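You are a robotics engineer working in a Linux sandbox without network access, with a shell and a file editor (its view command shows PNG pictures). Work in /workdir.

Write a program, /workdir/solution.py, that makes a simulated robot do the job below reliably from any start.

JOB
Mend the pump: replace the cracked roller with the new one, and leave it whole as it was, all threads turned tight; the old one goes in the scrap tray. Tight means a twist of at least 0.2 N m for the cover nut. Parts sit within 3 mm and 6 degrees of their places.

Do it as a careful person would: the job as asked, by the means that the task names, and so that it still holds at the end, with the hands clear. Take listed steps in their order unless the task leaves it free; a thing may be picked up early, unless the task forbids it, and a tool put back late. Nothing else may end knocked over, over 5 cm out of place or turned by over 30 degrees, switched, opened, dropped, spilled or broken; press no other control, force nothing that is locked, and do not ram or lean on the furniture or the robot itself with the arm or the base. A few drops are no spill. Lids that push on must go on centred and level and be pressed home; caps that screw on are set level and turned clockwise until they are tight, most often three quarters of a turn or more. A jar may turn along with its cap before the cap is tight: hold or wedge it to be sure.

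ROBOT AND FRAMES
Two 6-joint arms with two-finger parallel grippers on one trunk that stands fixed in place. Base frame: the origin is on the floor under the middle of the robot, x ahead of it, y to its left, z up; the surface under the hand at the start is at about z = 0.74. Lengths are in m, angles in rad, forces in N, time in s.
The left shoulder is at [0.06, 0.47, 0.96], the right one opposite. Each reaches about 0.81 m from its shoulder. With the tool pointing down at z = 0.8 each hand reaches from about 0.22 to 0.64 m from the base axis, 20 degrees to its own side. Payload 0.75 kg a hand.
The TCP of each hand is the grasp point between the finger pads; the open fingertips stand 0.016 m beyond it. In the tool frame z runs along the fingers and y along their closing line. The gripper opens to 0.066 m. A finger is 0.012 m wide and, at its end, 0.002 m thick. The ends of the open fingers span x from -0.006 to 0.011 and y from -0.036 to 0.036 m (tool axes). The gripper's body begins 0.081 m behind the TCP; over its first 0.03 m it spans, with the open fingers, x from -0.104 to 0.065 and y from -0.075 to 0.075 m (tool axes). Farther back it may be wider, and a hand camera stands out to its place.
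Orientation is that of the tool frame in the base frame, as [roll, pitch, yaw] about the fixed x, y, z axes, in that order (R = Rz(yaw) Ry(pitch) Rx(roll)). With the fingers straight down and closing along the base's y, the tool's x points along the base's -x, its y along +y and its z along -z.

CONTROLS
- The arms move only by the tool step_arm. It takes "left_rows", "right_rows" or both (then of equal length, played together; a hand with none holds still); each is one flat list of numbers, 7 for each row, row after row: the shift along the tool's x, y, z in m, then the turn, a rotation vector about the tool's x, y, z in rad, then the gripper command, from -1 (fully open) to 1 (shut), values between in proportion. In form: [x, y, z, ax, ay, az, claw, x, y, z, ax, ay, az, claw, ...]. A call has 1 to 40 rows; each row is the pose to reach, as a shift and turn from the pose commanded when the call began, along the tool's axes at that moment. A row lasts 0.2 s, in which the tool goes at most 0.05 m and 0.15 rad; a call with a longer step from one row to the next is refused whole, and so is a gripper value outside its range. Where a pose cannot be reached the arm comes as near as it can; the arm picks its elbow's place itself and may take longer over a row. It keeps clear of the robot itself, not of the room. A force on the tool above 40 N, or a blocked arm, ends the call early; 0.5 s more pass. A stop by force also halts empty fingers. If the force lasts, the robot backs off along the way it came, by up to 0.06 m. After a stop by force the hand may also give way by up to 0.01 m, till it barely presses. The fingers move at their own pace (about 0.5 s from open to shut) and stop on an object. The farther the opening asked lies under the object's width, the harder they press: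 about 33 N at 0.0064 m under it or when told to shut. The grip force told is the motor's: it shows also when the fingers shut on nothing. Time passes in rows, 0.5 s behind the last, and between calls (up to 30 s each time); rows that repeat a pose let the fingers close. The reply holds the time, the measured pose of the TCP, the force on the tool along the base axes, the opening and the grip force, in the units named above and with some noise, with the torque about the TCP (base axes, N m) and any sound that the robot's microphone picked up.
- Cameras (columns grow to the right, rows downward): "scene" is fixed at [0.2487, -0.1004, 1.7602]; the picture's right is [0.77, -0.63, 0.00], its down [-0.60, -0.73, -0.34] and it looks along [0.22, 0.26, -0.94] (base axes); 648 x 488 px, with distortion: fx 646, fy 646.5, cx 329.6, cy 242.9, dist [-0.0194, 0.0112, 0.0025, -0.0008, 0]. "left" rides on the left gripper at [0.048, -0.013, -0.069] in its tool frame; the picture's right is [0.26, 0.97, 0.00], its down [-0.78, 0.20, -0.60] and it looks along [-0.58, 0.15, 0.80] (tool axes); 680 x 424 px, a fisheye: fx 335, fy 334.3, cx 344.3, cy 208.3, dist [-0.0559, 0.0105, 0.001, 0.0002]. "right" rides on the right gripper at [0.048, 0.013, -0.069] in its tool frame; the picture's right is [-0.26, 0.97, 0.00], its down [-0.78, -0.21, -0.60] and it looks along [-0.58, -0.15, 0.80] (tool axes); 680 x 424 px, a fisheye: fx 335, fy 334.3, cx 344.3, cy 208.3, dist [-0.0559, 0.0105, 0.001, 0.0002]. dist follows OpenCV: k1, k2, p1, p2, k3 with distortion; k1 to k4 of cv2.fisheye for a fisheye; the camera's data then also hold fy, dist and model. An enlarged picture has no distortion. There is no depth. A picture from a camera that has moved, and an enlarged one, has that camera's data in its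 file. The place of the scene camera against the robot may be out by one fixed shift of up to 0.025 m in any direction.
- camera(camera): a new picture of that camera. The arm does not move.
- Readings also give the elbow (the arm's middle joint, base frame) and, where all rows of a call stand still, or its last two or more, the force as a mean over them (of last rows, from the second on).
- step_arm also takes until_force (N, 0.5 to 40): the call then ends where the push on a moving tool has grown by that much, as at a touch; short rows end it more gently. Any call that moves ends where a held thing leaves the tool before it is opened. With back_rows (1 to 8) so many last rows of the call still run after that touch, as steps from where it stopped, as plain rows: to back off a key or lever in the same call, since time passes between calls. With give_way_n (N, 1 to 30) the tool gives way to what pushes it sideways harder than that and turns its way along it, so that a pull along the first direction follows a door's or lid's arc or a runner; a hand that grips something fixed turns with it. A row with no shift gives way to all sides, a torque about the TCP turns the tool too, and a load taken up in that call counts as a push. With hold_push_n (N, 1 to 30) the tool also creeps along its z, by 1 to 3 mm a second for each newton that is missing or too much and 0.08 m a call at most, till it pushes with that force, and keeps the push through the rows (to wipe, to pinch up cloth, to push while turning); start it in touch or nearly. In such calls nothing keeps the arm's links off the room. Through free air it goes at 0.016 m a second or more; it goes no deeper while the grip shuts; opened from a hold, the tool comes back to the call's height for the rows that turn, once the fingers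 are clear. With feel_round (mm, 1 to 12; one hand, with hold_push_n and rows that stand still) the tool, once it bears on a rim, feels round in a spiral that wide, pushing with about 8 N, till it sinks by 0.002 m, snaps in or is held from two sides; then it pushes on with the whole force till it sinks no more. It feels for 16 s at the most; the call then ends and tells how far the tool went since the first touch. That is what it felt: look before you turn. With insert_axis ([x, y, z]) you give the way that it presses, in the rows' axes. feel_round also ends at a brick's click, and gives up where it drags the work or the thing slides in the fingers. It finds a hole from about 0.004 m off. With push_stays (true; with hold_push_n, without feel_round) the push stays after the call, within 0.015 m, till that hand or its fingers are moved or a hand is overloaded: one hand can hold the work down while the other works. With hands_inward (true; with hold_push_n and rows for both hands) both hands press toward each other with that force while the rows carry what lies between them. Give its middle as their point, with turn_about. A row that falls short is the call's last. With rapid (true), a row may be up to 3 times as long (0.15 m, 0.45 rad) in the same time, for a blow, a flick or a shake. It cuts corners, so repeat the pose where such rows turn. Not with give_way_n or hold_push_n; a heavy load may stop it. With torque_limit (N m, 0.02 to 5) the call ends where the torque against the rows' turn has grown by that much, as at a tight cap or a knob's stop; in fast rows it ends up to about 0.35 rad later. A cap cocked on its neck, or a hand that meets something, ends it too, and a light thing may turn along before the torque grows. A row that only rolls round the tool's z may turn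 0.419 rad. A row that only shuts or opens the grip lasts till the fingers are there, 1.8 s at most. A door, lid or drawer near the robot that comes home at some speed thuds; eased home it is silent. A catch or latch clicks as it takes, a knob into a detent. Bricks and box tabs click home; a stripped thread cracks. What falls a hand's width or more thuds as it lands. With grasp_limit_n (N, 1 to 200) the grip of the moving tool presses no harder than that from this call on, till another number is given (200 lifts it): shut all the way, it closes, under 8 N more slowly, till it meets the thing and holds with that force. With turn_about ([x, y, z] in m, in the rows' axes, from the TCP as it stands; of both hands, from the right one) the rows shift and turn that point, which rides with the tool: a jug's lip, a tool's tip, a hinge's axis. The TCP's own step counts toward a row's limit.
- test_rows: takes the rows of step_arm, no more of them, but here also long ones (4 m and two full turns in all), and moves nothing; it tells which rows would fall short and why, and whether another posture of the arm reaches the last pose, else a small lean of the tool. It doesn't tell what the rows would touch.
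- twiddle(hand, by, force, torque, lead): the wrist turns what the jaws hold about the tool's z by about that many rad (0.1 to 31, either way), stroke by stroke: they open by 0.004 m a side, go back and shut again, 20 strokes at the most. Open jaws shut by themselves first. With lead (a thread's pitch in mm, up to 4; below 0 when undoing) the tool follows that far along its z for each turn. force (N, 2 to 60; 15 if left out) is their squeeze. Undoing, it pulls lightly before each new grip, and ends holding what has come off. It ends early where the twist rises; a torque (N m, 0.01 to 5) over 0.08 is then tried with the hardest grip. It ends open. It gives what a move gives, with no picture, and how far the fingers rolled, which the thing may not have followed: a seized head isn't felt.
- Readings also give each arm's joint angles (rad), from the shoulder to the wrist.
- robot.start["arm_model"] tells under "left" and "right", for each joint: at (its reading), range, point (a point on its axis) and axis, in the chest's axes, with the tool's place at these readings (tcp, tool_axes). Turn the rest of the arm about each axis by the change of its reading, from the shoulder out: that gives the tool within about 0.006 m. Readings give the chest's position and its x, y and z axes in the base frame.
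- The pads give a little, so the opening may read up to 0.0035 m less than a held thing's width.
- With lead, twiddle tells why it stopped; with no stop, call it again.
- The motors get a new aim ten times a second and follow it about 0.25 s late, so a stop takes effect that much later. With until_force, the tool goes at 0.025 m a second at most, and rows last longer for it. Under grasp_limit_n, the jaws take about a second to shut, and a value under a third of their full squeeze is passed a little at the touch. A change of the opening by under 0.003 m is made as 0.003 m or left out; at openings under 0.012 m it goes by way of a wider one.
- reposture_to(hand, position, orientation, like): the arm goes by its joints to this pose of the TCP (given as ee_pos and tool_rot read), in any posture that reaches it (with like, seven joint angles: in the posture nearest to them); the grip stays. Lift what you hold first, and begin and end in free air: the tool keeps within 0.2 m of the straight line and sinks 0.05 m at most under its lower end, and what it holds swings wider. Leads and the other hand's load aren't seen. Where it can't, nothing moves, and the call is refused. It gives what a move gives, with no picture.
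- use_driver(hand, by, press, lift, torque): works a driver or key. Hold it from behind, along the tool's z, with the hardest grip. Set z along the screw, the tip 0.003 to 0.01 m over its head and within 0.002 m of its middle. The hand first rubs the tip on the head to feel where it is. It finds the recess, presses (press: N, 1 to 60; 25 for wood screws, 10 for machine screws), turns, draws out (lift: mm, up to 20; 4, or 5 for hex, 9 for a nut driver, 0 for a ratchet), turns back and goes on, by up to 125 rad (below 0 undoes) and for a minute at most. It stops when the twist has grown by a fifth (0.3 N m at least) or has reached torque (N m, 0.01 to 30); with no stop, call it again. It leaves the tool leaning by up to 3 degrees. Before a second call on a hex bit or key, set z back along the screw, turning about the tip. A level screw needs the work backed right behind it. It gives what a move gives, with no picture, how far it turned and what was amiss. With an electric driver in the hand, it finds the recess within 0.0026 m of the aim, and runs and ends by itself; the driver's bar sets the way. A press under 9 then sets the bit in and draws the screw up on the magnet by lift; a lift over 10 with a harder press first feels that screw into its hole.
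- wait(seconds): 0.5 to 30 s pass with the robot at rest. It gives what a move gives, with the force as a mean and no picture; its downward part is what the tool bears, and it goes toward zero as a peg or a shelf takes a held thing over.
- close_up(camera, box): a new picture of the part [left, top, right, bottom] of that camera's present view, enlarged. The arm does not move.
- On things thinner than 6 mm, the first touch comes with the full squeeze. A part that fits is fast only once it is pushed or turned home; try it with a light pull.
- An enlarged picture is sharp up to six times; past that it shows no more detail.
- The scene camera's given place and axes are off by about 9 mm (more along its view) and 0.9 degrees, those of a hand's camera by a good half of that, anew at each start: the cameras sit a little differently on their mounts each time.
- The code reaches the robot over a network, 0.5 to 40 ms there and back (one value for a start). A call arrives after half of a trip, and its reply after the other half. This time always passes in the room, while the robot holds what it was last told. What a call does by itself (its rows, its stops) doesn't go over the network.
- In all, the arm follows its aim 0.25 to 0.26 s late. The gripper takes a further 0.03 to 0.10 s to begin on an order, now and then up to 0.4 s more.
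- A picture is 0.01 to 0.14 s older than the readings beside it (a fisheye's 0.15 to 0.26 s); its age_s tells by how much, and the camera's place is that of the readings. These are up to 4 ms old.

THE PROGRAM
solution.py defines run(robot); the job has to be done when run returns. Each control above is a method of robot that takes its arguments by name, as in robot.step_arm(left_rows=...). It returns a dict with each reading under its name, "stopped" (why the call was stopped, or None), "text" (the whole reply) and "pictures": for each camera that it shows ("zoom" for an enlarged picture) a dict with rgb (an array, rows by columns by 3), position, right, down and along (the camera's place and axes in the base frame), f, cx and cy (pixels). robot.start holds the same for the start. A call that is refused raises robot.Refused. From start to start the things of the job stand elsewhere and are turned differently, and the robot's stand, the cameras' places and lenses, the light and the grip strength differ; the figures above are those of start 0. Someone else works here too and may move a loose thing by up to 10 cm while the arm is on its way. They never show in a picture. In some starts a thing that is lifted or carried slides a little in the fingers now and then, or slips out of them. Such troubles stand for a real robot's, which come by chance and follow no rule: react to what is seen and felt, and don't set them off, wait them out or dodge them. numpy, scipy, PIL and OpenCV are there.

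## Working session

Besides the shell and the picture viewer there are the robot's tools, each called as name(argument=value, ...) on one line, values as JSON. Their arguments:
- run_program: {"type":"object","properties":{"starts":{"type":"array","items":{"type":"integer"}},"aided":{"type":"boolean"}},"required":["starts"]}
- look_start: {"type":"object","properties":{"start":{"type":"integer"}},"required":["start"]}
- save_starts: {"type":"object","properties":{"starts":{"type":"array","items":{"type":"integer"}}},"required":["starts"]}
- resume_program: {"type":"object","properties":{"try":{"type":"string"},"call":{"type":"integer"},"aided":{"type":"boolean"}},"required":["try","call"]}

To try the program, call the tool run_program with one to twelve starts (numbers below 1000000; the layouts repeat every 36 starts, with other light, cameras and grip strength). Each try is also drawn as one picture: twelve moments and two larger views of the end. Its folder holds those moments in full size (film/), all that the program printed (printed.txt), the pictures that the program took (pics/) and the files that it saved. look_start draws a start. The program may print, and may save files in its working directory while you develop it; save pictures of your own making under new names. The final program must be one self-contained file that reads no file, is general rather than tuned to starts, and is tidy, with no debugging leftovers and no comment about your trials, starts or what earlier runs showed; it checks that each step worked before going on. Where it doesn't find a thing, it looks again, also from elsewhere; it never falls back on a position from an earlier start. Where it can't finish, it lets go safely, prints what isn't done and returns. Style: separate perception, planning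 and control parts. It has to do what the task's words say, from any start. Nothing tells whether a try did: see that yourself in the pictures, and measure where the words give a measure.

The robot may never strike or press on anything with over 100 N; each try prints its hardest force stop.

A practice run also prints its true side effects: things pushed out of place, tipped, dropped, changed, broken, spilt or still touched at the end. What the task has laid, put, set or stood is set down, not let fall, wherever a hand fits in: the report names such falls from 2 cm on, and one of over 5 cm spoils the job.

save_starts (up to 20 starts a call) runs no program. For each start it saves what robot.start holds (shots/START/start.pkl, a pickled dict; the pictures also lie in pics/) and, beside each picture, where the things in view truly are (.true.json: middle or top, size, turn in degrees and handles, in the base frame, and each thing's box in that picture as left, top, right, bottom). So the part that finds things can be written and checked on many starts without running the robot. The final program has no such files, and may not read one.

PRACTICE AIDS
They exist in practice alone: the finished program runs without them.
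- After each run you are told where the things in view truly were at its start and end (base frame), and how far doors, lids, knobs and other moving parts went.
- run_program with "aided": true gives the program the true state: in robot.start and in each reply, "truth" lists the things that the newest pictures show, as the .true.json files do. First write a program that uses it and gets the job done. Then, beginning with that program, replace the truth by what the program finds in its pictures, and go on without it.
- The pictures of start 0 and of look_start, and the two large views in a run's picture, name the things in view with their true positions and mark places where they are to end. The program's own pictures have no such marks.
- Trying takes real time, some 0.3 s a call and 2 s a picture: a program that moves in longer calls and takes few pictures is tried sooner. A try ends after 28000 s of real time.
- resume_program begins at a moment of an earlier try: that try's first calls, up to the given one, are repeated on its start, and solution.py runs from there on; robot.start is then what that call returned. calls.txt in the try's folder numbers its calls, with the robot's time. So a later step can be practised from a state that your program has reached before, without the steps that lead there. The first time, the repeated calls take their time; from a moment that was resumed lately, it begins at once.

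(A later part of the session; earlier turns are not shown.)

```bash
cd /workdir; cat src/h_hand.py
```

```text
# ============================================================================ control: the skills of a hand

THREAD = 6 * MM
STROKES_PER_THREAD = 36
TIGHT, TIGHT_ENOUGH = 0.32, 0.235
BORNE = 15.0
NUDGES = np.vstack([np.zeros((2, 2)), circle(1.5 * MM, 4)[[0, 2, 1, 3]]])


class Hand:
    """What one hand can do. Each skill raises Mishap where it does not come off."""

    def __init__(self, arm, scene):
        self.arm, self.scene, self.plan = arm, scene, Planner(arm, scene)

    # ---- going and looking

    def travel(self, target):
        *way, last = self.plan.route(target) if self.scene.pump else [target]
        for pose in way:
            self.arm.move(pose, rest=0)
        self.arm.move(last, 0.02, rest=3)

    def rise(self, height):
        self.arm.move(self.plan.within_reach(self.arm.pose.raised(height)), 0.01)

    def rest(self):
        self.travel(REST[self.arm.side])

    def calibrate(self):
        """Find how the camera sits on the hand, against a background on which the fingertips show."""
        if self.arm.side in self.scene.calibration.mounts:
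            return
        self.arm.set_grip(FULL_OPENING)
        fits, pictures = [], []
        for pose in self.plan.viewpoints()[:6]:
            self.travel(pose)
            fits.append(self.scene.see_mount(self.arm, pictures))
            if len(fits) > 1 and fits[-1][0] > 0.94:
                break
        self.scene.calibration.mounts[self.arm.side] = max(fits[1:], key=lambda fit: fit[0])[1]

    def search(self, *things, views=1):
        """Look from one viewpoint after another till these things have been seen, and the pump so many times."""
        self.calibrate()
        missing = list(things)
        for pose in self.plan.viewpoints():
            self.travel(pose)
            views -= self.scene.look(self.arm)
            missing = [thing for thing in missing if not (self.scene.pump and self.scene.see_loose(thing))]
            if not missing and views <= 0:
                return
        raise Mishap(f"the {missing[0].name if missing else 'pump'} is not to be found")

    def find(self, part):
        """Look for a lost part and make sure of it from close by; failing that, look on its pin or stud."""
        def shows_from(pose):
            self.travel(self.plan.within_reach(pose))
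            self.scene.look(self.arm)
            part.bearer, part.unsure = None, True
            return self.scene.see_loose(part)

        self.arm.set_grip(FULL_OPENING)
        for pose in self.plan.viewpoints():
            if shows_from(pose) and (part.bearer != BENCH or shows_from(self.plan.overlook(part))):
                return
        if part.seat:
            self.over_seat(part.fitted())
            offset = self.scene.see_on_pump(part)
            if offset is not None:
                part.pose = part.seat.raised(offset[2])
                return
        part.bearer = None
        raise Mishap(f"the {part.name} is not to be found")

    def look_at_pump(self, aside=None):
        if not self.scene.look(self.arm, aside):
            raise Mishap("the pump does not show")
        held = self.scene.held_by(self.arm)
        if held:
            self.check_grip(held)
            self.scene.see_in_hand(held)

    def look_at(self, thing):
        self.scene.look(self.arm)
        if not self.scene.see_on_bench(thing):
            thing.bearer = None
            raise Mishap(f"the {thing.name} is no longer where it was")

    def close_in(self, goal, look):
        """Go to a pose that depends on what is seen, till a look from there agrees with it."""
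        for _ in range(4):
            target = goal()
            self.travel(self.plan.within_reach(target))
            look()
            if norm((goal().p - target.p)[:2]) < 7 * MM:
                return
        raise Mishap("the goal keeps moving")

    def over_seat(self, part):
        self.arm.set_grip(wide_enough(part))
        self.close_in(lambda: self.plan.seat_grip(part).raised(HOVER), lambda: self.look_at_pump(part))

    # ---- taking and putting

    def check_grip(self, part):
        if abs(self.arm.opening - part.kind.width * MM) > 3 * MM:
            raise Mishap(f"the {part.name} is not in the fingers as it should be")

    def grip(self, part, goal, look):
        """Come down round a part, make sure that it is still there, and shut the fingers on it."""
        target = goal()
        self.arm.settle(target.raised(20 * MM), within=1.2 * MM, height=3 * MM)
        self.arm.settle(target)
        look()
        if norm(goal().p - target.p) > 4 * MM:
            raise Mishap(f"the {part.name} has moved")
        self.arm.settle(goal())
        self.arm.set_grip(SHUT, 3)
        if self.arm.opening < part.kind.width * MM / 2:
            part.bearer = None
        self.check_grip(part)

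    def hold(self, part):
        self.scene.put(part, self.arm, self.scene.pose_of(part))
        part.unsure, part.ground = False, 0.0
        part.square_up()

    def foot_level(self, part):
        return self.scene.pump.inverse()(self.scene.pose_of(part).p)[2]

    def take_from_pump(self, part):
        self.over_seat(part)
        self.grip(part, lambda: self.plan.seat_grip(part), lambda: self.look_at_pump(part))
        self.hold(part)
        self.draw_off(part)

    def draw_off(self, part):
        """Lift a part straight off its pin or stud."""
        start = self.arm.pose
        for _ in range(12):
            if self.foot_level(part) > part.entry + 4 * MM:
                return self.check_grip(part)
            risen = self.arm.pose.p[2] - start.p[2]
            self.arm.move(start.raised(risen + (5 if risen < 4 * MM else 10) * MM), 0.003, rest=1)
        raise Mishap(f"the {part.name} does not come off")

    def take_from_bench(self, part, choose=None):
        """Pick a part up, by the best grasp or by one chosen for its pose; tells whether the hand stood upright."""
        def goal():
            nonlocal chosen, seen, kind
            if part.kind is not kind or norm(part.pose.p - seen.p) > 6 * MM:
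                chosen, seen, kind = choose(part.pose), part.pose, part.kind
            if not chosen:
                raise Mishap(f"there is no way to get at the {part.name}")
            turn = wrap(part.pose.yaw - seen.yaw, kind.symmetry) if kind.symmetry else 0
            return chosen.turned(UP * turn, seen.p).shifted(part.pose.p - seen.p)

        chosen = seen = kind = None
        choose = choose or partial(self.plan.grasp, part)
        if not choose(part.pose):
            self.arm.set_grip(FULL_OPENING)
            self.close_in(lambda: self.plan.overlook(part), lambda: self.look_at(part))
        self.arm.set_grip(wide_enough(part))
        self.close_in(lambda: goal().raised(HOVER), lambda: self.look_at(part))
        self.grip(part, goal, lambda: self.look_at(part))
        self.hold(part)
        self.rise(25 * MM)
        self.check_grip(part)
        return angle_between(chosen.axis, -UP) < 3 * DEG

    def tip_over(self, part):
        """Turn the held, fallen part a quarter turn nearer to standing.

        It is laid down, taken again with the hand leaning steeply, and set down leaning the other way.
        """
        kind, (laying, heading) = part.kind, self.plan.turning_place(part)
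        self.set_down(part, laying)
        self.take_from_bench(part, partial(end_grip, kind, heading=heading))
        middle, tool = self.scene.pose_of(part)(UP * kind.prisms[0].middle * MM), self.arm.pose
        part.kind, part.unsure = part.attitudes[part.attitudes.index(kind) - 1], True
        tipped = Pose(middle, rot(2 * STEEP * tool.R[:, 1]) @ rot_z(tool.yaw - part.kind.heading))
        self.scene.put(part, self.arm, tipped @ spot(0, 0, -part.kind.prisms[0].middle - 2.5))
        self.park(part)

    def set_down(self, part, tool):
        """Lower the held part till the ground takes it, at about this pose of the tool, and let go."""
        self.travel(self.plan.within_reach(tool.raised(22 * MM)))
        self.check_grip(part)
        self.arm.settle(tool.raised(7 * MM), within=2 * MM, height=2 * MM)
        for depth in np.arange(0, 17, 2) * MM:
            before = self.arm.pose.p[2]
            self.arm.move(tool.raised(-depth), 0.003, rest=1, free=False)
            halted = before - self.arm.pose.p[2] < 0.8 * MM and self.arm.pose.p[2] - tool.p[2] + depth > 2.5 * MM
            if halted or self.arm.force[2] > BORNE:
                break
        self.check_grip(part)
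        pose = self.scene.pose_of(part)
        self.arm.let_go(wide_enough(part))
        self.scene.put(part, BENCH, Pose(pose.p, swing(pose.axis, UP) @ pose.R))
        self.rise(HOVER)

    def park(self, part, taker=None):
        self.set_down(part, self.plan.parking(part, taker) @ part.pose.inverse())
        self.look_at(part)

    def put_in_pump(self, part, above_seat=0.0, push=6 * MM):
        """Lead the held part over its pin or stud and down to rest; push is how far the aim may lead it."""
        def tool(level, nudge=(0, 0)):
            seated = self.plan.seated(part).shifted((*nudge, level - part.seat.p[2]))
            return self.plan.within_reach(seated @ part.pose.inverse(), part.pose.p)

        rest = part.seat.p[2] + above_seat
        self.scene.look(self.arm)
        self.scene.see_in_hand(part)
        self.close_in(lambda: tool(self.scene.pump_height + 22 * MM), self.look_at_pump)
        for nudge in NUDGES:
            self.close_in(lambda: tool(part.entry + 12 * MM), self.look_at_pump)
            if self.lower(part, partial(tool, nudge=nudge), rest, push):
                break
            self.draw_off(part)
        else:
            raise Mishap(f"the {part.name} does not go on")
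        self.check_grip(part)
        self.arm.let_go(wide_enough(part))
        part.bearer, part.pose = PUMP, part.seat.raised(above_seat)

    def lower(self, part, tool, rest, push):
        """Go down in stages; tells whether the part got to rest rather than stood on something."""
        arm = self.arm
        ready = arm.swung(arm.joints_for(tool(part.entry - 1 * MM)), 5.5 * MM)
        arm.settle(self.scene.calibration.tool(arm.side, ready), within=0.5 * MM, patience=8)
        level = part.entry - 4 * MM
        arm.sink(self.foot_level(part) - level)
        if self.foot_level(part) > part.entry - 2 * MM:
            level -= 2.5 * MM
            arm.sink(self.foot_level(part) - level)
        while True:
            foot = self.foot_level(part)
            if foot - level > (push if foot < part.entry - 1.5 * MM else 5 * MM) or level < rest - push + 4 * MM:
                return abs(foot - rest) < 2.5 * MM
            level = min(max(level - 6 * MM, rest - 2.5 * MM), level - 2.5 * MM)
            arm.move(tool(level), 0.003, rest=1, free=False)

    def offset_from_seat(self, part):
        """How far a part is from its seat, seen from where the hand is or else from a little higher."""
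        for _ in range(3):
            self.look_at_pump(part)
            offset = self.scene.see_on_pump(part)
            if offset is not None:
                return offset
            self.rise(15 * MM)
        part.bearer = None
        raise Mishap(f"the {part.name} does not show in its place")

    def check_home(self, part):
        self.rise(20 * MM)
        offset = self.offset_from_seat(part)
        if norm(offset[:2]) > 2.5 * MM or offset[2] > 1.8 * MM:
            part.pose = part.seat.shifted(offset)
            raise Mishap(f"the {part.name} is not home")

    def get_clear(self):
        """After a mishap: leave a held part on its pin or stud or else on the board, and look at the pump afresh."""
        arm, held = self.arm, self.scene.held_by(self.arm)
        if held:
            arm.set_grip(SHUT, 2)
            foot = self.scene.pump.inverse()(self.scene.pose_of(held).p)
            if arm.opening < held.kind.width * MM / 2:
                held.bearer = None
            elif norm((foot - held.seat.p)[:2]) < 8 * MM and foot[2] < held.entry - 2 * MM:
                held.fitted()
        if not self.scene.held_by(arm):
            arm.let_go(max(arm.opening, 36 * MM))
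        self.search()
        if self.scene.held_by(arm):
            self.park(held)

    # ---- turning the nuts

    def nut_height(self, nut):
        nut.pose = nut.seat.raised(float(np.clip(self.offset_from_seat(nut)[2], 0, THREAD)))
        return nut.pose.p[2] - nut.seat.p[2]

    def begin_stroke(self, nut, way):
        """Open fingers round the nut, turned back by half a stroke; way is 1 to undo and -1 to do up."""
        target = self.plan.seat_grip(nut) @ Pose().spun(way * STROKE / 2)
        if norm((target.p - self.arm.pose.p)[:2]) > 3 * MM:
            self.arm.settle(target.raised(16 * MM), within=1.2 * MM, height=3 * MM)
        self.arm.settle(target, height=2 * MM, patience=3)
        return self.arm.slack()

    def spin(self, nut, way, strokes=4):
        """Turn a nut by quick strokes of the wrist, with a light grip; the hand bears down so as not to ride up."""
        start = self.begin_stroke(nut, way) + 0.4 * self.arm.FRICTION * SHOULDER
        aims = [start + way * STROKE * third / 3 * ROLL for third in (0, 1, 2, 3, 3, 3, 2, 1, 0, 0)]
        grips = [(NUT.width - (4 if way > 0 else 2.5)) * MM] * 5 + [(NUT.width + 7) * MM] * 5
        if not self.arm.send(aims * strokes, grips * strokes, may_stop=True):
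            self.arm.let_go(grips[-1])

    def unscrew(self, nut):
        """Turn a nut till it has risen by its thread and rises no more."""
        self.over_seat(nut)
        self.arm.settle(self.plan.seat_grip(nut))
        height = self.nut_height(nut)
        for _ in range(14):
            before = height
            self.spin(nut, 1)
            self.spin(nut, 1)
            height = self.nut_height(nut)
            if height > THREAD - 1 * MM and height - before < 0.6 * MM:
                return
        raise Mishap(f"the {nut.name} does not come loose")

    def run_down(self, nut):
        """Spin a nut down to within about a turn of its seat."""
        for _ in range(12):
            left = int((self.nut_height(nut) - 1 * MM) / THREAD * STROKES_PER_THREAD)
            if left < 3:
                return
            for strokes in (min(left, 4), min(left - 4, 4)):
                if strokes > 0:
                    self.spin(nut, -1, strokes)
        raise Mishap(f"the {nut.name} does not take its thread")

    def tighten(self, nut):
        """Turn a nut stroke by stroke till it meets the cover, then slowly till it is tight.

        Where the fingers slip before the full twist, somewhat less will do if two grips have reached it.
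        """
        bearing, twists = False, np.zeros(24)
        for stroke in range(len(twists)):
            start = self.begin_stroke(nut, -1)
            idle = np.mean([self.twist_after(0) for _ in range(6)]) if bearing else 0.0
            self.arm.send([start] * 3, [SHUT] * 3)
            self.check_grip(nut)
            if bearing:
                twists[stroke] = self.wring(idle)
                bearing = twists[stroke] > 0.12
            else:
                aims = [start - STROKE * sixth / 6 * ROLL for sixth in range(1, 7)]
                bearing = not self.arm.send(aims, may_stop=True, torque_limit=0.15)
            self.arm.let_go((NUT.width + 7) * MM)
            if twists.max() > TIGHT or np.sum(twists > TIGHT_ENOUGH) > 1:
                nut.fitted()
                return
        raise Mishap(f"the {nut.name} does not get tight")

    def twist_after(self, turn):
        """Roll the wrist clockwise and tell the twist against it (N m)."""
        self.arm.send([self.arm.aim - turn * ROLL] * 3)
        return -self.arm.torque @ self.arm.read_pose.axis

    def wring(self, idle):
        """Twist the gripped nut in small steps till it is tight or the twist grows no more; tells the most twist."""
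        twists, means = [], []
        for _ in range(int(STROKE / (1.5 * DEG))):
            twists.append(self.twist_after(1.5 * DEG) - idle)
            means.append(sum(twists[-3:]) / 3)
            if means[-1] > TIGHT or max(means) > TIGHT_ENOUGH and np.argmax(means) < len(means) - 8:
                break
        return float(max(means))

    def tow_pump(self, nut, shift):
        """Draw or push the pump over the board by one of its nuts."""
        self.over_seat(nut)
        self.grip(nut, lambda: self.plan.seat_grip(nut), lambda: self.look_at_pump(nut))
        scene, start, place = self.scene, self.arm.pose, self.scene.pump.p
        self.arm.drag(shift)
        self.arm.let_go(wide_enough(nut))
        scene.pump = towed(scene.pump, nut, (self.arm.pose.p - start.p) * (1, 1, 0))
        scene.calibration.doubt_pump(4 * MM, 3 * DEG, scene.pump)
        try:
            self.rise(HOVER)
            self.look_at_pump()
        finally:
            scene.pump_shift = scene.pump_shift + (scene.pump.p - place) * (1, 1, 0)
```

```bash
cd /workdir; cat src/e_scene.py
```

```text
# ============================================================================ perception: what lies where

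PUMP, BENCH = "pump", "bench"
LANDMARKS = (NUT, CAP)
PADS = np.array([0.0, 0.0, 9 * MM])
PLAINLY = 0.72


class Mishap(Exception):
    """A step did not go as planned."""


@dataclass(eq=False)
class Part:
    """A loose thing, with its pose in the frame of its bearer: the pump, the bench, an arm or None (unknown).

    seat is its place in the pump and entry the height at which it meets its pin or stud on the way
    there. Once it has been lost it is unsure which way up it rests, and its ground may be off the board.
    """
    name: str
    kind: Kind
    seat: Pose = None
    entry: float = 0.0
    bearer: object = None
    pose: Pose = None
    unsure: bool = False
    ground: float = 0.0

    def __post_init__(self):
        self.standing = self.kind

    @property
    def fallen(self):
        return self.kind is not self.standing

    @property
    def attitudes(self):
        return (self.standing, *self.standing.fallen)

    @property
    def lost(self):
        return self.bearer is None and self.pose is not None

    def square_up(self):
        """The fingers centre a held thing between them, and turn one with flat sides in line with them."""
        turn = wrap(self.pose.inverse().yaw - self.kind.heading, math.pi) if self.kind.flat_sided else 0.0
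        self.pose = self.pose.shifted(self.pose.p * (0, -1, 0)) @ Pose().spun(turn)

    def fitted(self):
        self.kind, self.bearer, self.pose = self.standing, PUMP, self.seat
        return self


def spot(x, y, z):
    return Pose(np.array([x, y, z]) * MM)


def rounds(doubt, view, point):
    """Search ranges for a fit, from wide enough for this doubt down to two pixels."""
    pixels = 3 * math.sqrt(np.linalg.eigvalsh(doubt[:3, :3]).max()) * view.focal[0] / norm(point - view.pose.p)
    first = float(np.clip(pixels, 8, 22))
    return (first, *np.geomspace(first, 2, 4 + int(first / 6)), 2)


class Scene:
    """What is known of the pump, its parts and the bare board. The see_ methods read the newest picture."""

    def __init__(self, robot, calibration):
        self.robot, self.calibration = robot, calibration
        self.arm = self.view = self.pump = None
        self.pump_shift = np.zeros(3)
        self.floor = np.zeros(GRID.shape[:2], np.float32)
        self.nuts = [Part(f"{name} cover nut", NUT, spot(side * STUD_X, 0, 100), STUD_TOP * MM).fitted()
                     for name, side in (("left", -1), ("right", 1))]
        self.cover = Part("cover", COVER, spot(0, 0, 95), STUD_TOP * MM).fitted()
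        self.cap = Part("shaft cap", CAP, spot(0, 0, 133), SHAFT_TOP * MM).fitted()
        self.plate = Part("roller plate", PLATE, spot(0, 0, 112), SHAFT_TOP * MM).fitted()
        self.spare = Part("new roller", ROLLER, entry=PIN_TOP * MM)
        self.cracked = Part("cracked roller", CRACKED_ROLLER, entry=PIN_TOP * MM)
        self.tray = Part("scrap tray", TRAY)
        self.parts = [*self.nuts, self.cover, self.cap, self.plate, self.spare, self.cracked, self.tray]

    @property
    def level(self):
        return self.calibration.pump().p[2]

    @property
    def pump_height(self):
        """The top of the pump, with any lost part taken to be in it."""
        return max([SHAFT_TOP * MM] + [(part.seat if part.lost else part.pose).p[2] + part.kind.height * MM
                                       for part in self.parts if part.bearer == PUMP or part.lost and part.seat])

    def frame(self, bearer):
        return self.pump if bearer == PUMP else Pose() if bearer == BENCH else bearer.pose

    def pose_of(self, part):
        return self.frame(part.bearer) @ part.pose

    def put(self, part, bearer, pose):
        part.bearer, part.pose = bearer, self.frame(bearer).inverse() @ pose

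    def held_by(self, arm):
        return next((part for part in self.parts if part.bearer is arm), None)

    def pump_solids(self, but=None):
        """The drive and what sits in it; the parts that have play only hide things."""
        return DRIVE.solids + [replace(prism.moved(*part.pose.p / MM), weight=prism.weight * (part.kind in LANDMARKS))
                               for part in self.parts for prism in part.kind.prisms
                               if part.bearer == PUMP and part is not but]

    def loose_bodies(self, bearers, but=None):
        return [Body(part.kind.solids, self.pose_of(part)) for part in self.parts
                if part.bearer in bearers and part is not but]

    def fingers(self):
        return Body(finger_hulls(self.arm.opening), self.arm.pose)

    def hiders(self, but=None):
        pump = [Body(self.pump_solids(but), self.pump)] if self.pump else []
        return [self.fingers(), *pump, *self.loose_bodies((BENCH, self.arm), but)]

    def see_mount(self, arm, earlier):
        """Find how the camera sits on the hand; tells how well the fingertips showed.

        They show best against the lightest background of this picture and the earlier ones, which it joins.
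        """
        picture = self.robot.close_up(camera=arm.side, box=[180, 40, 510, 370])["pictures"]["zoom"]
        earlier.append(picture["rgb"])
        view = View({**picture, "rgb": np.max(earlier, axis=0)}, arm.read_pose.inverse() @ camera_pose(picture))
        return fit_mount(view, arm.opening)

    def look(self, arm, aside=None):
        """Take a picture and tell whether the pump shows in it. aside is a part whose place in it is in doubt."""
        picture = self.robot.camera(camera=arm.side)["pictures"][arm.side]
        self.arm, self.view = arm, View(picture, self.calibration.camera(arm.side, arm.q))
        seen = self.see_pump(aside)
        if self.pump:
            votes = Chart(self.view, self.level, self.hiders()).layer("board", 0)
            near = np.linalg.norm(GRID - self.view.pose.p[:2], axis=2) < 1.3 * (self.view.pose.p[2] - self.level)
            self.floor = np.where(near & (np.abs(votes) > 0.5), votes, self.floor)
        return seen

    def see_pump(self, aside):
        """Fit the pump where it stood; if it is not there, wherever its colours show."""
        calibration = self.calibration
        state, doubt = calibration.state, calibration.doubt
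        for shift, turn, pose in self.pump_guesses():
            calibration.doubt_pump(shift, turn, pose)
            if self.fit_pump(aside, 200 if pose else 60):
                return True
            calibration.state, calibration.doubt = state, doubt
        return False

    def pump_guesses(self):
        if self.pump:
            yield 0.7 * MM, 0.5 * DEG, None
            yield 5 * MM, 3 * DEG, None
        yaw = self.pump.yaw if self.pump else -math.pi / 2
        chart = Chart(self.view, self.level, [self.fingers(), *self.loose_bodies((self.arm,))])
        for score, pose in chart.match(DRIVE, count=2):
            if score > 0.25:
                yield 15 * MM, 6 * DEG, Pose(pose.p, rot_z(yaw + wrap(pose.yaw - yaw, math.pi)))

    def fit_pump(self, aside, least):
        arm, view, guess = self.arm, self.view, self.calibration.pump()
        pivot = guess((0, 0, 0.1))
        slopes, doubt = self.calibration.expectation(arm.side, arm.q, pivot)
        others = [self.fingers(), *self.loose_bodies((BENCH, arm))]
        if aside and aside.bearer == PUMP:
            others.append(Body(aside.kind.solids, guess @ aside.pose))
        fit = fit_body(Body(self.pump_solids(aside), guess), others, view, doubt, pivot, rounds(doubt, view, pivot))
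        if fit.share < 0.68 or fit.count < least or fit.surprise(doubt) > 35:
            return False
        self.calibration.learn(slopes, doubt, fit)
        seen = view.pose.inverse() @ fit.pose
        view.pose = self.calibration.camera(arm.side, arm.q)
        self.pump = view.pose @ seen
        return True

    def fit_part(self, part, guesses, doubt, pivot, least=0.6):
        """The fit of a part that shows near one of these bodies or, more plainly, somewhat farther off; else None."""
        hiders = self.hiders(part)
        for doubt, least in ((doubt, least), (9 * doubt, PLAINLY)):
            fit = max((fit_body(guess, hiders, self.view, doubt, pivot, rounds(doubt, self.view, pivot))
                       for guess in guesses), key=lambda fit: fit.merit)
            if fit.share > least and fit.count >= 20 and fit.surprise(doubt) < 30:
                return fit
        return None

    def fit_resting(self, part, kind, pose, least):
        top = pose((0, 0, kind.height * MM))
        slack = 1.5 * MM + 0.015 * norm(top - self.view.pose.p)
        doubt = spread(np.array([slack, slack, 1.2 * MM]), np.array([0.3, 0.3, 4]) * DEG)
        turnable = kind is PLATE or kind.flat_sided and kind is not part.standing
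        turns = np.arange(0, 120 if kind is PLATE else 360, 12) * DEG if turnable else [0]
        return self.fit_part(part, [Body(kind.solids, pose.spun(turn)) for turn in turns], doubt, top, least)

    def grounds(self):
        """Where a fallen thing may come to rest: the heights of board, pump and table, with their cells of the grid."""
        board, points = self.board(), self.pump.inverse()(cell_points(self.level).reshape(-1, 3))
        return [(0.0, board), (BOX_TOP * MM, DRIVE.solids[0].distance(points / MM).reshape(board.shape) < 0),
                (-BOARD_THICKNESS * MM, ndimage.binary_dilation(board, iterations=30) & ~board)]

    def candidates(self, part, kinds, was):
        """Kinds and poses for a thing: round the place where it was, and where the colours suggest it."""
        yield from ((part.kind, was.shifted((*way, 0))) for way in circle(10 * MM, 6) if was)
        for height, cells in self.grounds() if part.unsure else self.grounds()[:1]:
            chart = Chart(self.view, self.level + height, self.hiders(part))
            yield from ((kind, pose) for kind in kinds for score, pose in chart.match(kind, cells - 1.0, count=5)
                        if score > (0.4 if kind is part.standing else 0.6))

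    def see_on_bench(self, part):
        """Measure the place of a thing on the bench, even if it has been moved or has fallen."""
        kinds = part.attitudes if part.unsure else (part.kind,)
        was = part.bearer == BENCH and Pose([*part.pose.p[:2], self.level + part.ground], rot_z(part.pose.yaw))
        same_place = [(kind, was) for kind in kinds if was]
        for guesses, least, merit in ((same_place, 0.6, 0), (self.candidates(part, kinds, was), PLAINLY, 50)):
            fits = [(self.fit_resting(part, kind, pose, least), kind, pose) for kind, pose in guesses]
            fits = [entry for entry in fits if entry[0] and entry[0].merit > merit]
            if fits:
                fit, part.kind, pose = max(fits, key=lambda entry: entry[0].merit)
                turn = wrap(was.yaw - fit.pose.yaw) if was and part.kind.symmetry else 0.0
                self.put(part, BENCH, fit.pose.spun(turn and turn - wrap(turn, part.kind.symmetry)))
                part.ground = pose.p[2] - self.level
                return True
        return False

    def see_scrap(self):
        """Whether the cracked roller's brown shows in the tray."""
        brown = Chart(self.view, self.level, [self.fingers()]).layer("brown", 22) > 0.3
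        inside = TRAY.solids[0].distance(self.tray.pose.inverse()(cell_points(self.level)[brown]) / MM) < 0
        if inside.sum() * CELL ** 2 > (12 * MM) ** 2:
            self.cracked.bearer = self.tray
        return self.cracked.bearer is self.tray

    def see_loose(self, part):
        return self.see_on_bench(part) or (part is self.cracked and self.see_scrap())

    def see_in_hand(self, part):
        """Measure how a thing sits in the fingers."""
        part.square_up()
        tool, twist = self.arm.pose, 0.05 if part.kind.flat_sided else 1.2
        doubt = spread(np.array([1.5, 0.5, 1.5]) * MM, np.array([0.7, 2, twist]) * DEG, tool.R)
        fit = self.fit_part(part, [Body(part.kind.solids, self.pose_of(part))], doubt, tool(PADS))
        if fit:
            self.put(part, self.arm, fit.pose)
        return bool(fit)

    def see_on_pump(self, part):
        """How far a part lies from its seat, along the pump's axes; None if it does not show there."""
        pose = self.pose_of(part)
        doubt = spread(np.array([0.8, 0.8, 2.5]) * MM, np.array([0.7, 0.7, 2]) * DEG)
        fit = self.fit_part(part, [Body(part.kind.solids, pose)], doubt, pose((0, 0, part.kind.height * MM)))
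        offset = fit and self.pump.inverse()(fit.pose.p) - part.seat.p
        return offset if fit and offset[2] > -5 * MM else None

    def see_rollers(self):
        """Find how the rotor stands and which of its rollers is the worn, brown one."""
        chart = Chart(self.view, self.level, [self.fingers()])
        face = np.column_stack([circle(7.5, 12), np.full(12, 112)])

        def likeness(turn):
            return np.mean([chart.vote(tint, self.pump((face + (*pin, 0)) * MM @ rot_z(turn).T))
                            for tint, pin in zip(("brown", "light", "light"), PINS)])

        turn = max(np.arange(-180, 180, 3) * DEG, key=likeness)
        if likeness(turn) < 0.4:
            return False
        kinds = (CRACKED_ROLLER, ROLLER, ROLLER)
        rotor = [solid.moved(*pin, 82) for kind, pin in zip(kinds, PINS) for solid in kind.solids]
        fit = fit_body(Body(rotor, self.pump @ Pose().spun(turn)), [self.fingers(), Body(DRIVE.solids, self.pump)],
                       self.view, spread(0.5 * MM, np.array([0.1, 0.1, 6]) * DEG), self.pump((0, 0, 0.112)),
                       (12, 8, 5, 3, 2, 2))
        if fit.share < 0.6:
            return False
        rotor = Pose().spun((self.pump.inverse() @ fit.pose).yaw)
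        self.cracked.seat, *sound = (rotor @ spot(*pin, 82) for pin in PINS)
        self.spare.seat = self.cracked.fitted().seat
        self.parts += [Part("roller", ROLLER, seat).fitted() for seat in sound]
        self.plate.seat = self.plate.seat.spun(wrap(rotor.yaw, PLATE.symmetry))
        return True

    def board(self):
        """The cells of the grid that lie on the board."""
        bare = ndimage.binary_opening(self.floor > 0, iterations=3)
        labels, count = ndimage.label(bare)
        sizes = ndimage.sum(bare, labels, np.arange(count + 1))
        cells = np.argwhere(sizes[labels] > 0.1 * sizes.max())[:, ::-1].astype(np.int32)
        board = np.zeros(bare.shape, np.uint8)
        if len(cells):
            cv2.fillConvexPoly(board, cv2.convexHull(cells), 1)
        return board > 0
```

```bash
cd /workdir; cat src/i_job.py; cat dev/wrap.py; cat dev/inj3.py; cat dev/off.py; cat cl.sh sm.sh
```

```text
# ============================================================================ the job

ATTEMPTS = 6


class Job:
    """The steps of the repair. Each goes by the state of the scene, so it can be tried again."""

    def __init__(self, robot):
        start = robot.start
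        chest = Pose(start["chest position"], np.array(start["chest axes"]).T)
        calibration = Calibration({side: Chain(start["arm_model"][side], chest) for side in ("left", "right")})
        self.scene = Scene(robot, calibration)
        self.left, self.right = (Hand(Arm(robot, side, calibration), self.scene) for side in ("left", "right"))
        self.hand = self.left

    def steps(self):
        scene = self.scene
        near, far = scene.nuts
        return [("find the pump, the new roller and the scrap tray", self.survey),
                ("bring the pump within reach", partial(self.move_pump, self.left.plan.tow)),
                *((f"take off the {part.name}", partial(self.remove, part))
                  for part in (far, near, scene.cover, scene.cap, scene.plate)),
                ("take out the cracked roller", self.take_out_roller),
                *((f"fit the {part.name}", partial(self.install, part))
                  for part in (scene.spare, scene.plate, scene.cap, scene.cover)),
                (f"put on the {near.name}", partial(self.put_on, near)),
                (f"screw on the {far.name}", partial(self.screw_on, far)),
                ("leave the pump near its place", partial(self.move_pump, self.left.plan.tow_back)),
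                (f"tighten the {near.name}", partial(self.screw_on, near)),
                ("put the cracked roller in the scrap tray", self.scrap)]

    def use(self, hand):
        """Work with this hand from now on; the other one gets out of the way."""
        if hand is not self.hand:
            self.hand.rest()
            self.hand = hand
        return hand

    def survey(self):
        self.right.rest()
        self.left.search(self.scene.spare, self.scene.tray, views=3)

    def move_pump(self, plan):
        for _ in range(3):
            tow = plan()
            if tow:
                self.left.tow_pump(*tow)

    def remove(self, part):
        if part.bearer == PUMP:
            if part.kind is NUT:
                self.left.unscrew(part)
            self.left.take_from_pump(part)
            self.left.park(part)

    def find_cracked_roller(self):
        hand, scene = self.left, self.scene
        for heading in (270, 180, 225):
            hand.close_in(lambda: scene.pump @ Pose(spot(0, 0, 185).p, upright(heading * DEG)), hand.look_at_pump)
            if scene.see_rollers():
                return
        raise Mishap("no roller looks cracked")

    def take_out_roller(self):
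        """The cracked roller goes straight on to the tray; after a mishap it waits till the board is clear."""
        roller = self.scene.cracked
        if not roller.seat:
            self.find_cracked_roller()
        if roller.bearer == PUMP:
            self.left.take_from_pump(roller)
            self.scrap()

    def scrap(self):
        """Take the cracked roller to the tray; where the left hand cannot reach that, by way of the right."""
        roller = self.scene.cracked
        if roller.bearer == BENCH and self.left.plan.grasp(roller, roller.pose):
            self.left.take_from_bench(roller)
        if roller.bearer is self.left.arm and not self.left.plan.scrap_pose(roller, 32 * DEG):
            self.left.park(roller, self.right.plan)
        if roller.bearer == BENCH:
            self.use(self.right).search(roller, views=2)
            self.right.take_from_bench(roller)
        if roller.bearer is self.hand.arm:
            self.deliver(roller)
        self.use(self.left)

    def deliver(self, roller):
        hand, tray = self.hand, self.scene.tray

        def goal():
            tool = hand.plan.scrap_pose(roller, 42 * DEG)
            if not tool:
                raise Mishap("the scrap tray is out of reach")
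            return tool

        hand.travel(hand.plan.within_reach(goal().raised(90 * MM)))
        hand.look_at(tray)
        hand.set_down(roller, goal())
        roller.bearer = None
        hand.look_at(tray)
        if not self.scene.see_scrap():
            raise Mishap("the cracked roller does not show in the tray")

    def fetch(self, part):
        """Get a part into the hand, the right way up and with the hand upright over it."""
        if part.bearer == PUMP:
            return self.left.take_from_pump(part)
        for _ in range(6):
            if not self.left.take_from_bench(part):
                self.left.park(part)
            elif part.fallen:
                self.left.tip_over(part)
            else:
                return None
        raise Mishap(f"there is no good hold on the {part.name}")

    def install(self, part):
        self.fetch(part)
        self.left.put_in_pump(part, push=(12 if part.kind is CAP else 6) * MM)
        self.left.check_home(part)

    def put_on(self, nut):
        if nut.bearer == PUMP:
            self.left.over_seat(nut)
        else:
            self.fetch(nut)
            self.left.put_in_pump(nut, above_seat=THREAD)
        self.left.run_down(nut)

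    def screw_on(self, nut):
        self.put_on(nut)
        self.left.tighten(nut)
        self.left.check_home(nut)

    def recover(self):
        """Get clear after a mishap and find what has been lost."""
        self.hand.get_clear()
        self.use(self.left)
        for part in self.scene.parts[::-1]:
            if part.lost:
                self.left.find(part)

    def give_up(self):
        """Free the hand: what it holds goes on the board or, with no room there, into the pump."""
        try:
            self.hand.get_clear()
        except Mishap:
            held = self.scene.held_by(self.hand.arm)
            if held:
                self.hand.put_in_pump(held)

    def attempt(self, step):
        """Try a step some times; gives the reason why it failed, or None."""
        reason = None
        for _ in range(ATTEMPTS):
            try:
                if reason:
                    self.recover()
                return step()
            except (Mishap, self.scene.robot.Refused) as mishap:
                reason = str(mishap)
        return reason

    def run(self):
        steps = self.steps()
        for number, (name, step) in enumerate(steps):
            reason = self.attempt(step)
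            if reason:
                print(f"Could not {name}: {reason}. Not done: {'; '.join(name for name, _ in steps[number:])}.")
                self.attempt(self.give_up)
                break
        else:
            print("The pump is mended and closed, and the cracked roller is in the scrap tray.")
        self.attempt(self.hand.rest)


def run(robot):
    Job(robot).run()
import pickle,time,traceback,io,os
np.set_printoptions(precision=1,suppress=True,linewidth=200)
LOGF=None;DEV=dict(job=None,n=0,truth=None,depth=0,sends=[])
def log(*a):
    global LOGF
    LOGF=LOGF or open('log.txt','w')
    print(' '*DEV['depth']+' '.join(map(str,a)),file=LOGF,flush=True)
KINDS={k:v for k,v in list(globals().items()) if isinstance(v,Kind)}
KINDS.update({k+n:f for k,v in KINDS.items() for n,f in zip(('.lying','.flipped'),v.fallen)})
CLASSES={k:v for k,v in list(globals().items()) if isinstance(v,type) and v.__module__==Pose.__module__}
class Pk(pickle.Pickler):
    def persistent_id(s,o):
        if o is DEV.get('robot'): return 'robot'
        if isinstance(o,View): return 'none'
        if isinstance(o,dict) and 'text' in o and 'time_s' in o: return 'reply'
        if isinstance(o,Kind): return [k for k,v in KINDS.items() if v is o][0]
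        if isinstance(o,type) and CLASSES.get(o.__name__) is o: return o.__name__
class Un(pickle.Unpickler):
    def persistent_load(s,k): return {'robot':DEV.get('robot'),'none':None,'reply':{'time_s':0}}.get(k) if k in('robot','none','reply') else KINDS.get(k) or globals()[k]
def _red(s,o):
    if CLASSES.get(type(o).__name__) is type(o) and not isinstance(o,(Kind,View)):
        import copyreg
        return copyreg._reconstructor,(type(o),object,None),o.__dict__
    return NotImplemented
Pk.reducer_override=_red
def dumps(o):
    b=io.BytesIO();Pk(b).dump(o);return b.getvalue()
def loads(b):
    o=Un(io.BytesIO(b)).load()
    for p in (o[0] if isinstance(o,tuple) else o).scene.parts: p.__dict__.setdefault('standing',p.kind)
    (o[0] if isinstance(o,tuple) else o).scene.__dict__.setdefault('pump_shift',np.zeros(3))
    return o
def nm(a):
    if isinstance(a,Part): return a.name+['','(lying)','(flipped)'][a.attitudes.index(a.kind)]+('?' if a.unsure else '')+('@%d'%round(a.ground*1000) if abs(a.ground)>.003 else '')
    if isinstance(a,tuple): return ' '.join(map(nm,a))
    if isinstance(a,Pose): return str(a.p*1000)
    if isinstance(a,np.ndarray): return str(a*1000)
    if isinstance(a,float): return '%.4f'%a
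    if isinstance(a,(int,str,bool,np.bool_)) or a is None: return str(a)
    return '.'
def now(): return max(h.arm.reply['time_s'] for h in (DEV['job'].left,DEV['job'].right))
def true_pump():
    p=[a for a in DEV['truth'] or [] if a['name']=='pump drive']
    if p: DEV['tp']=Pose(p[0]['centre'][:2]+[.75],rot_z(p[0]['yaw']*DEG))
    return DEV.get('tp')
def truth_of(part):
    sc=DEV['job'].scene
    if not DEV['truth'] or not true_pump() or part.bearer is None or not sc.pump or isinstance(part.bearer,Part): return ''
    n={'cover':'pump cover','new roller':'roller'}.get(part.name,'cover nut' if part.kind is NUT else part.name)
    c=[a for a in DEV['truth'] if a['name']==n and 'centre' in a]
    if not c: return ''
    e=sc.pump.inverse()@sc.pose_of(part);T=DEV['tp'].inverse()
    a=min(c,key=lambda a:norm(T(a['centre'])-e.p));p=T(a['centre'])-UP*a['size'][2]/2
    return 'TRUE %s y%d t%d | est %s y%d t%.1f'%((p*1000).round(0),wrap(a['yaw']*DEG-DEV['tp'].yaw)/DEG,a['tilt'],e.p*1000,e.yaw/DEG,angle_between(e.axis,UP)/DEG)
def traced(cls,names,result=False):
    for n in names.split():
        def make(f,n):
            def g(s,*a,**k):
                if not result: log('>',n,*map(nm,a),'t=%.0f'%now())
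                DEV['depth']+=1;t=time.process_time()
                try: r=f(s,*a,**k)
                finally: DEV['depth']-=1
                if result: log('=',n,*map(nm,a),'->',nm(r),*(['cpu %.1f'%(time.process_time()-t)] if time.process_time()-t>2 else []),*([truth_of(a[0])] if a and isinstance(a[0],Part) else []))
                return r
            return g
        setattr(cls,n,make(getattr(cls,n),n))
_fit=fit_body
def fit_body(body,*a,**k):
    f=_fit(body,*a,**k);DEV.setdefault('fits',[]).append(f);return f
def fitinfo(f,change=True): return '%.2f/%d m%d'%(f.share,f.count,f.merit)+(' d%s %s'%(f.change[:3]*1000,f.change[3:]/DEG) if change else '')
_fp=Scene.fit_part
def _fit_part(s,*a):
    DEV['fits']=[];r=_fp(s,*a);log('. fit',a[0].name,[k for k,v in KINDS.items() if v.solids is a[1][0].solids][0],fitinfo(max(DEV['fits'],key=lambda f:(f.count>0,f.merit))));return r
Scene.fit_part=_fit_part
_look=Scene.look
def _l(s,arm,aside=None):
    DEV['n']+=1;DEV['fits']=[];before=dumps((DEV['job'],aside,arm))
    rob=s.robot;got={}
    class Tap:
        def camera(_,camera): got.update(rob.camera(camera=camera));DEV['truth']=got.get('truth',DEV['truth']);return got
    s.robot=Tap()
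    try: r=_look(s,arm,aside)
    finally: s.robot=rob
    if DEV['n']==1: log(list(got))
    pic=dict(got['pictures'][arm.side]);pic['rgb']=cv2.imencode('.png',np.asarray(pic['rgb'],np.uint8))[1]
    if DEV.get('record',True): pickle.dump(dict(job=before,reply={**arm.reply,'truth':DEV['truth'],'pictures':{arm.side:pic}}),open('look%03d.pkl'%DEV['n'],'wb'))
    log('# look',DEV['n'],r,len(DEV['fits']),*[fitinfo(max(DEV['fits'],key=lambda f:(f.count>0,f.merit)))] if DEV['fits'] else []);return r
Scene.look=_l
_rd=Arm.read
def _read(s,r): s.reply=r;_rd(s,r)
Arm.read=_read
_send=Arm.send
def _s(s,aims,*a,**k):
    try: return _send(s,aims,*a,**k)
    finally:
        r=s.reply;DEV['sends'].append((s.side,r['time_s'],s.aim,s.q,s.force,s.torque,0*s.ways,s.ways,s.opening));DEV['truth']=r.get('truth',DEV['truth'])
        if r['stopped'] or r.get('heard') or 'out of reach' in r['text']: log('! t=%.1f'%r['time_s'],r['stopped'],r.get('heard'),'out of reach' in r['text'],'w %.1f'%(s.opening*1000),'F',s.force)
Arm.send=_s
_settle=Arm.settle
def _st(s,T,*a,**k):
    t=s.reply['time_s']
    try: return _settle(s,T,*a,**k)
    finally:
        d=difference(s.pose,T)
        if norm(d[:2])>k.get('within',.6*MM) or DEV.get('all'): log('~ settle %.0fs'%(s.reply['time_s']-t),d[:3]*1000,d[3:]/DEG)
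Arm.settle=_st
_move=Arm.move
def _mv(s,T,step=.03,rest=2,free=True):
    _move(s,T,step,rest,free)
    if step<=.003: log('v off',(s.pose.p-T.p)*1000,'z %.1f'%((s.pose.p[2]-DEV['job'].scene.pump.p[2])*1000),'F',s.force,'w %.1f'%(s.opening*1000))
Arm.move=_mv
_sk=Arm.sink
def _sink(s,d):
    a=s.pose;_sk(s,d);log('v sink %.1f'%(d*1000),(s.pose.p-a.p)*1000,'z %.1f'%((s.pose.p[2]-DEV['job'].scene.pump.p[2])*1000),'F',s.force)
Arm.sink=_sink
_dr=Arm.drag
def _drag(s,d):
    a=s.pose;n=len(DEV['sends']);_dr(s,d);log('v drag',d*1000,(s.pose.p-a.p)*1000,'steps',len(DEV['sends'])-n,'F',[int(norm(x[4])) for x in DEV['sends'][n:]],'tilt %.1f'%(angle_between(s.pose.axis,a.axis)/DEG))
Arm.drag=_drag
_tw=Hand.twist_after
def _twist(s,t):
    r=_tw(s,t);DEV.setdefault('tw',[]).append(r);return r
Hand.twist_after=_twist
_wr=Hand.wring
def _wring(s,idle):
    DEV['tw']=[];r=_wr(s,idle);log('twists idle %.3f'%idle,' '.join('%d'%(100*(t-idle)) for t in DEV['tw']));return r
Hand.wring=_wring
traced(Hand,'search take_from_pump take_from_bench set_down park put_in_pump unscrew run_down tighten tow_pump draw_off tip_over find get_clear')
traced(Hand,'wring nut_height offset_from_seat hold lower',True)
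traced(Scene,'see_on_bench see_in_hand see_rollers see_scrap',True)
traced(Planner,'parking tow tow_back scrap_pose turning_place',True)
_sm=Scene.see_mount
def _m(s,arm,e):
    r=_sm(s,arm,e);log('mount %.2f'%r[0]);return r
Scene.see_mount=_m
_steps=Job.steps
def _stp(s):
    def mk(i,name,f):
        def g():
            open('step%02d.pkl'%i,'wb').write(dumps(s)) if not os.path.exists('step%02d.pkl'%i) else 0
            log('STEP',i,name,'t=%.1f'%now())
            try: return f()
            except Exception as e: log('MISHAP',repr(e),'t=%.0f'%now());raise
        return name,g
    return [mk(i,*x) for i,x in enumerate(_steps(s))][DEV.get('first',0):DEV.get('last',99)]
Job.steps=_stp
def run(robot):
    DEV['robot']=robot;DEV['truth']=robot.start.get('truth')
    try:
        if DEV.get('resume'):
            job=loads(open('/workdir/runs/%s/step%02d.pkl'%(DEV['resume'],DEV['first']),'rb').read())
            for h in (job.left,job.right): h.arm.read(robot.start)
        else: job=Job(robot)
        DEV['job']=job;job.run();log('END t=%.0f'%now())
    except Exception: log(traceback.format_exc());print('CRASH')
    pickle.dump(DEV['sends'],open('sends.pkl','wb'))
# fault injection: open the fingers at a random row of the first carry of two parts
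INJ=dict(plan=None,armed=None)
def _arm(name):
    f=getattr(Hand,name)
    def g(s,part,*a,**k):
        r=f(s,part,*a,**k)
        if INJ['plan'] is None:
            rng=INJ['rng']=np.random.default_rng(int(abs(DEV['robot'].start['left_ee_pos'][0]*1e4+DEV['robot'].start['right_ee_pos'][1]*1e7))+INJSEED)
            w=lambda:['take_from_pump','take_from_bench'][rng.integers(2)]
            INJ['plan']=[(w(),'roller plate'),(w(),'cover'),(w(),['left cover nut','right cover nut'][rng.integers(2)])];log('INJECT plan',INJ['plan'])
        if (name,part.name) in INJ['plan']: INJ['plan'].remove((name,part.name));INJ['armed']=[part,int(INJ['rng'].integers(2,16))]
        return r
    setattr(Hand,name,g)
_arm('take_from_pump');_arm('take_from_bench')
_snd=Arm.send
def _send2(s,aims,grips=None,*a,**k):
    A=INJ['armed']
    if A and grips is None and A[0].bearer is s:
        if len(aims)>A[1]:
            n=A[1];INJ['armed']=None;aims=list(aims[:n+3]);w=(A[0].kind.width+9)*MM
            log('INJECT drop',A[0].name,'at',DEV['job'].scene.pump.inverse()(s.calibration.tool(s.side,aims[n]).p)*1000)
            _snd(s,aims+aims[-1:]*3,[SHUT]*n+[w]*(len(aims)+3-n),may_stop=True);raise Mishap('injected drop')
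        A[1]-=len(aims)
    return _snd(s,aims,grips,*a,**k)
Arm.send=_send2
INJSEED=0
import glob,pickle,sys,os
for _f in sorted(glob.glob('/workdir/src/*.py'))+['/workdir/dev/viz.py','/workdir/dev/wrap.py']:
    exec(compile(open(_f).read(),_f,'exec'))
from lay import truth
LOGF=sys.stdout;DEV['record']=False
class Fake:
    Refused=KeyError
    def __init__(s,reply): s.start=s.reply=reply
    def camera(s,camera): return s.reply
def at_start(s):
    st=pickle.load(open(f'/workdir/shots/{s}/start.pkl','rb'));DEV['robot']=Fake(st);j=DEV['job']=Job(DEV['robot']);return j,st
def replay(run,n,look=True):
    d=pickle.load(open(glob.glob('/workdir/runs/%s*/look%03d.pkl'%(run,n))[0],'rb'));r=d['reply']
    for p in r['pictures'].values(): p['rgb']=cv2.imdecode(p['rgb'],-1)
    DEV['robot']=Fake(r);j,aside,arm=loads(d['job']);DEV['job']=j
    if look: j.scene.look(arm,aside)
    return j,j.scene
def show(sc,scale=1,crop=None):
    H=sc.hiders();return overlay(sc.view,H[1:],H[:1],scale,crop)
#!/bin/bash
grep -v "v off\|~ settle\|# look\|v sink" /workdir/runs/$1/log.txt | sed 's/ d\[.*//' | cut -c1-130 | awk '/\. fit/{sub(/.*\. fit [a-z ]*/,"");printf "%s; ",$0;next}{print}' | cut -c1-${2:-300}
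#!/bin/bash
# compact summary of a run call: sm.sh NNN
for d in /workdir/runs/$1_start*; do echo "== $(basename $d) $(tail -1 $d/log.txt | cut -c1-80)"; awk '/^STEP/{s=$2} /MISHAP|Traceback|Error|lower.*False|see_in_hand.*False|! t=/&&!/torque grew| pop | snap /{sub(/^ +/,"");sub(/; the commanded pose is now the measured one/,"");print "  ["s"] L"NR" "substr($0,1,150)} /= wring/{w=w" "$5} END{print "  wring"w}' $d/log.txt; done
```

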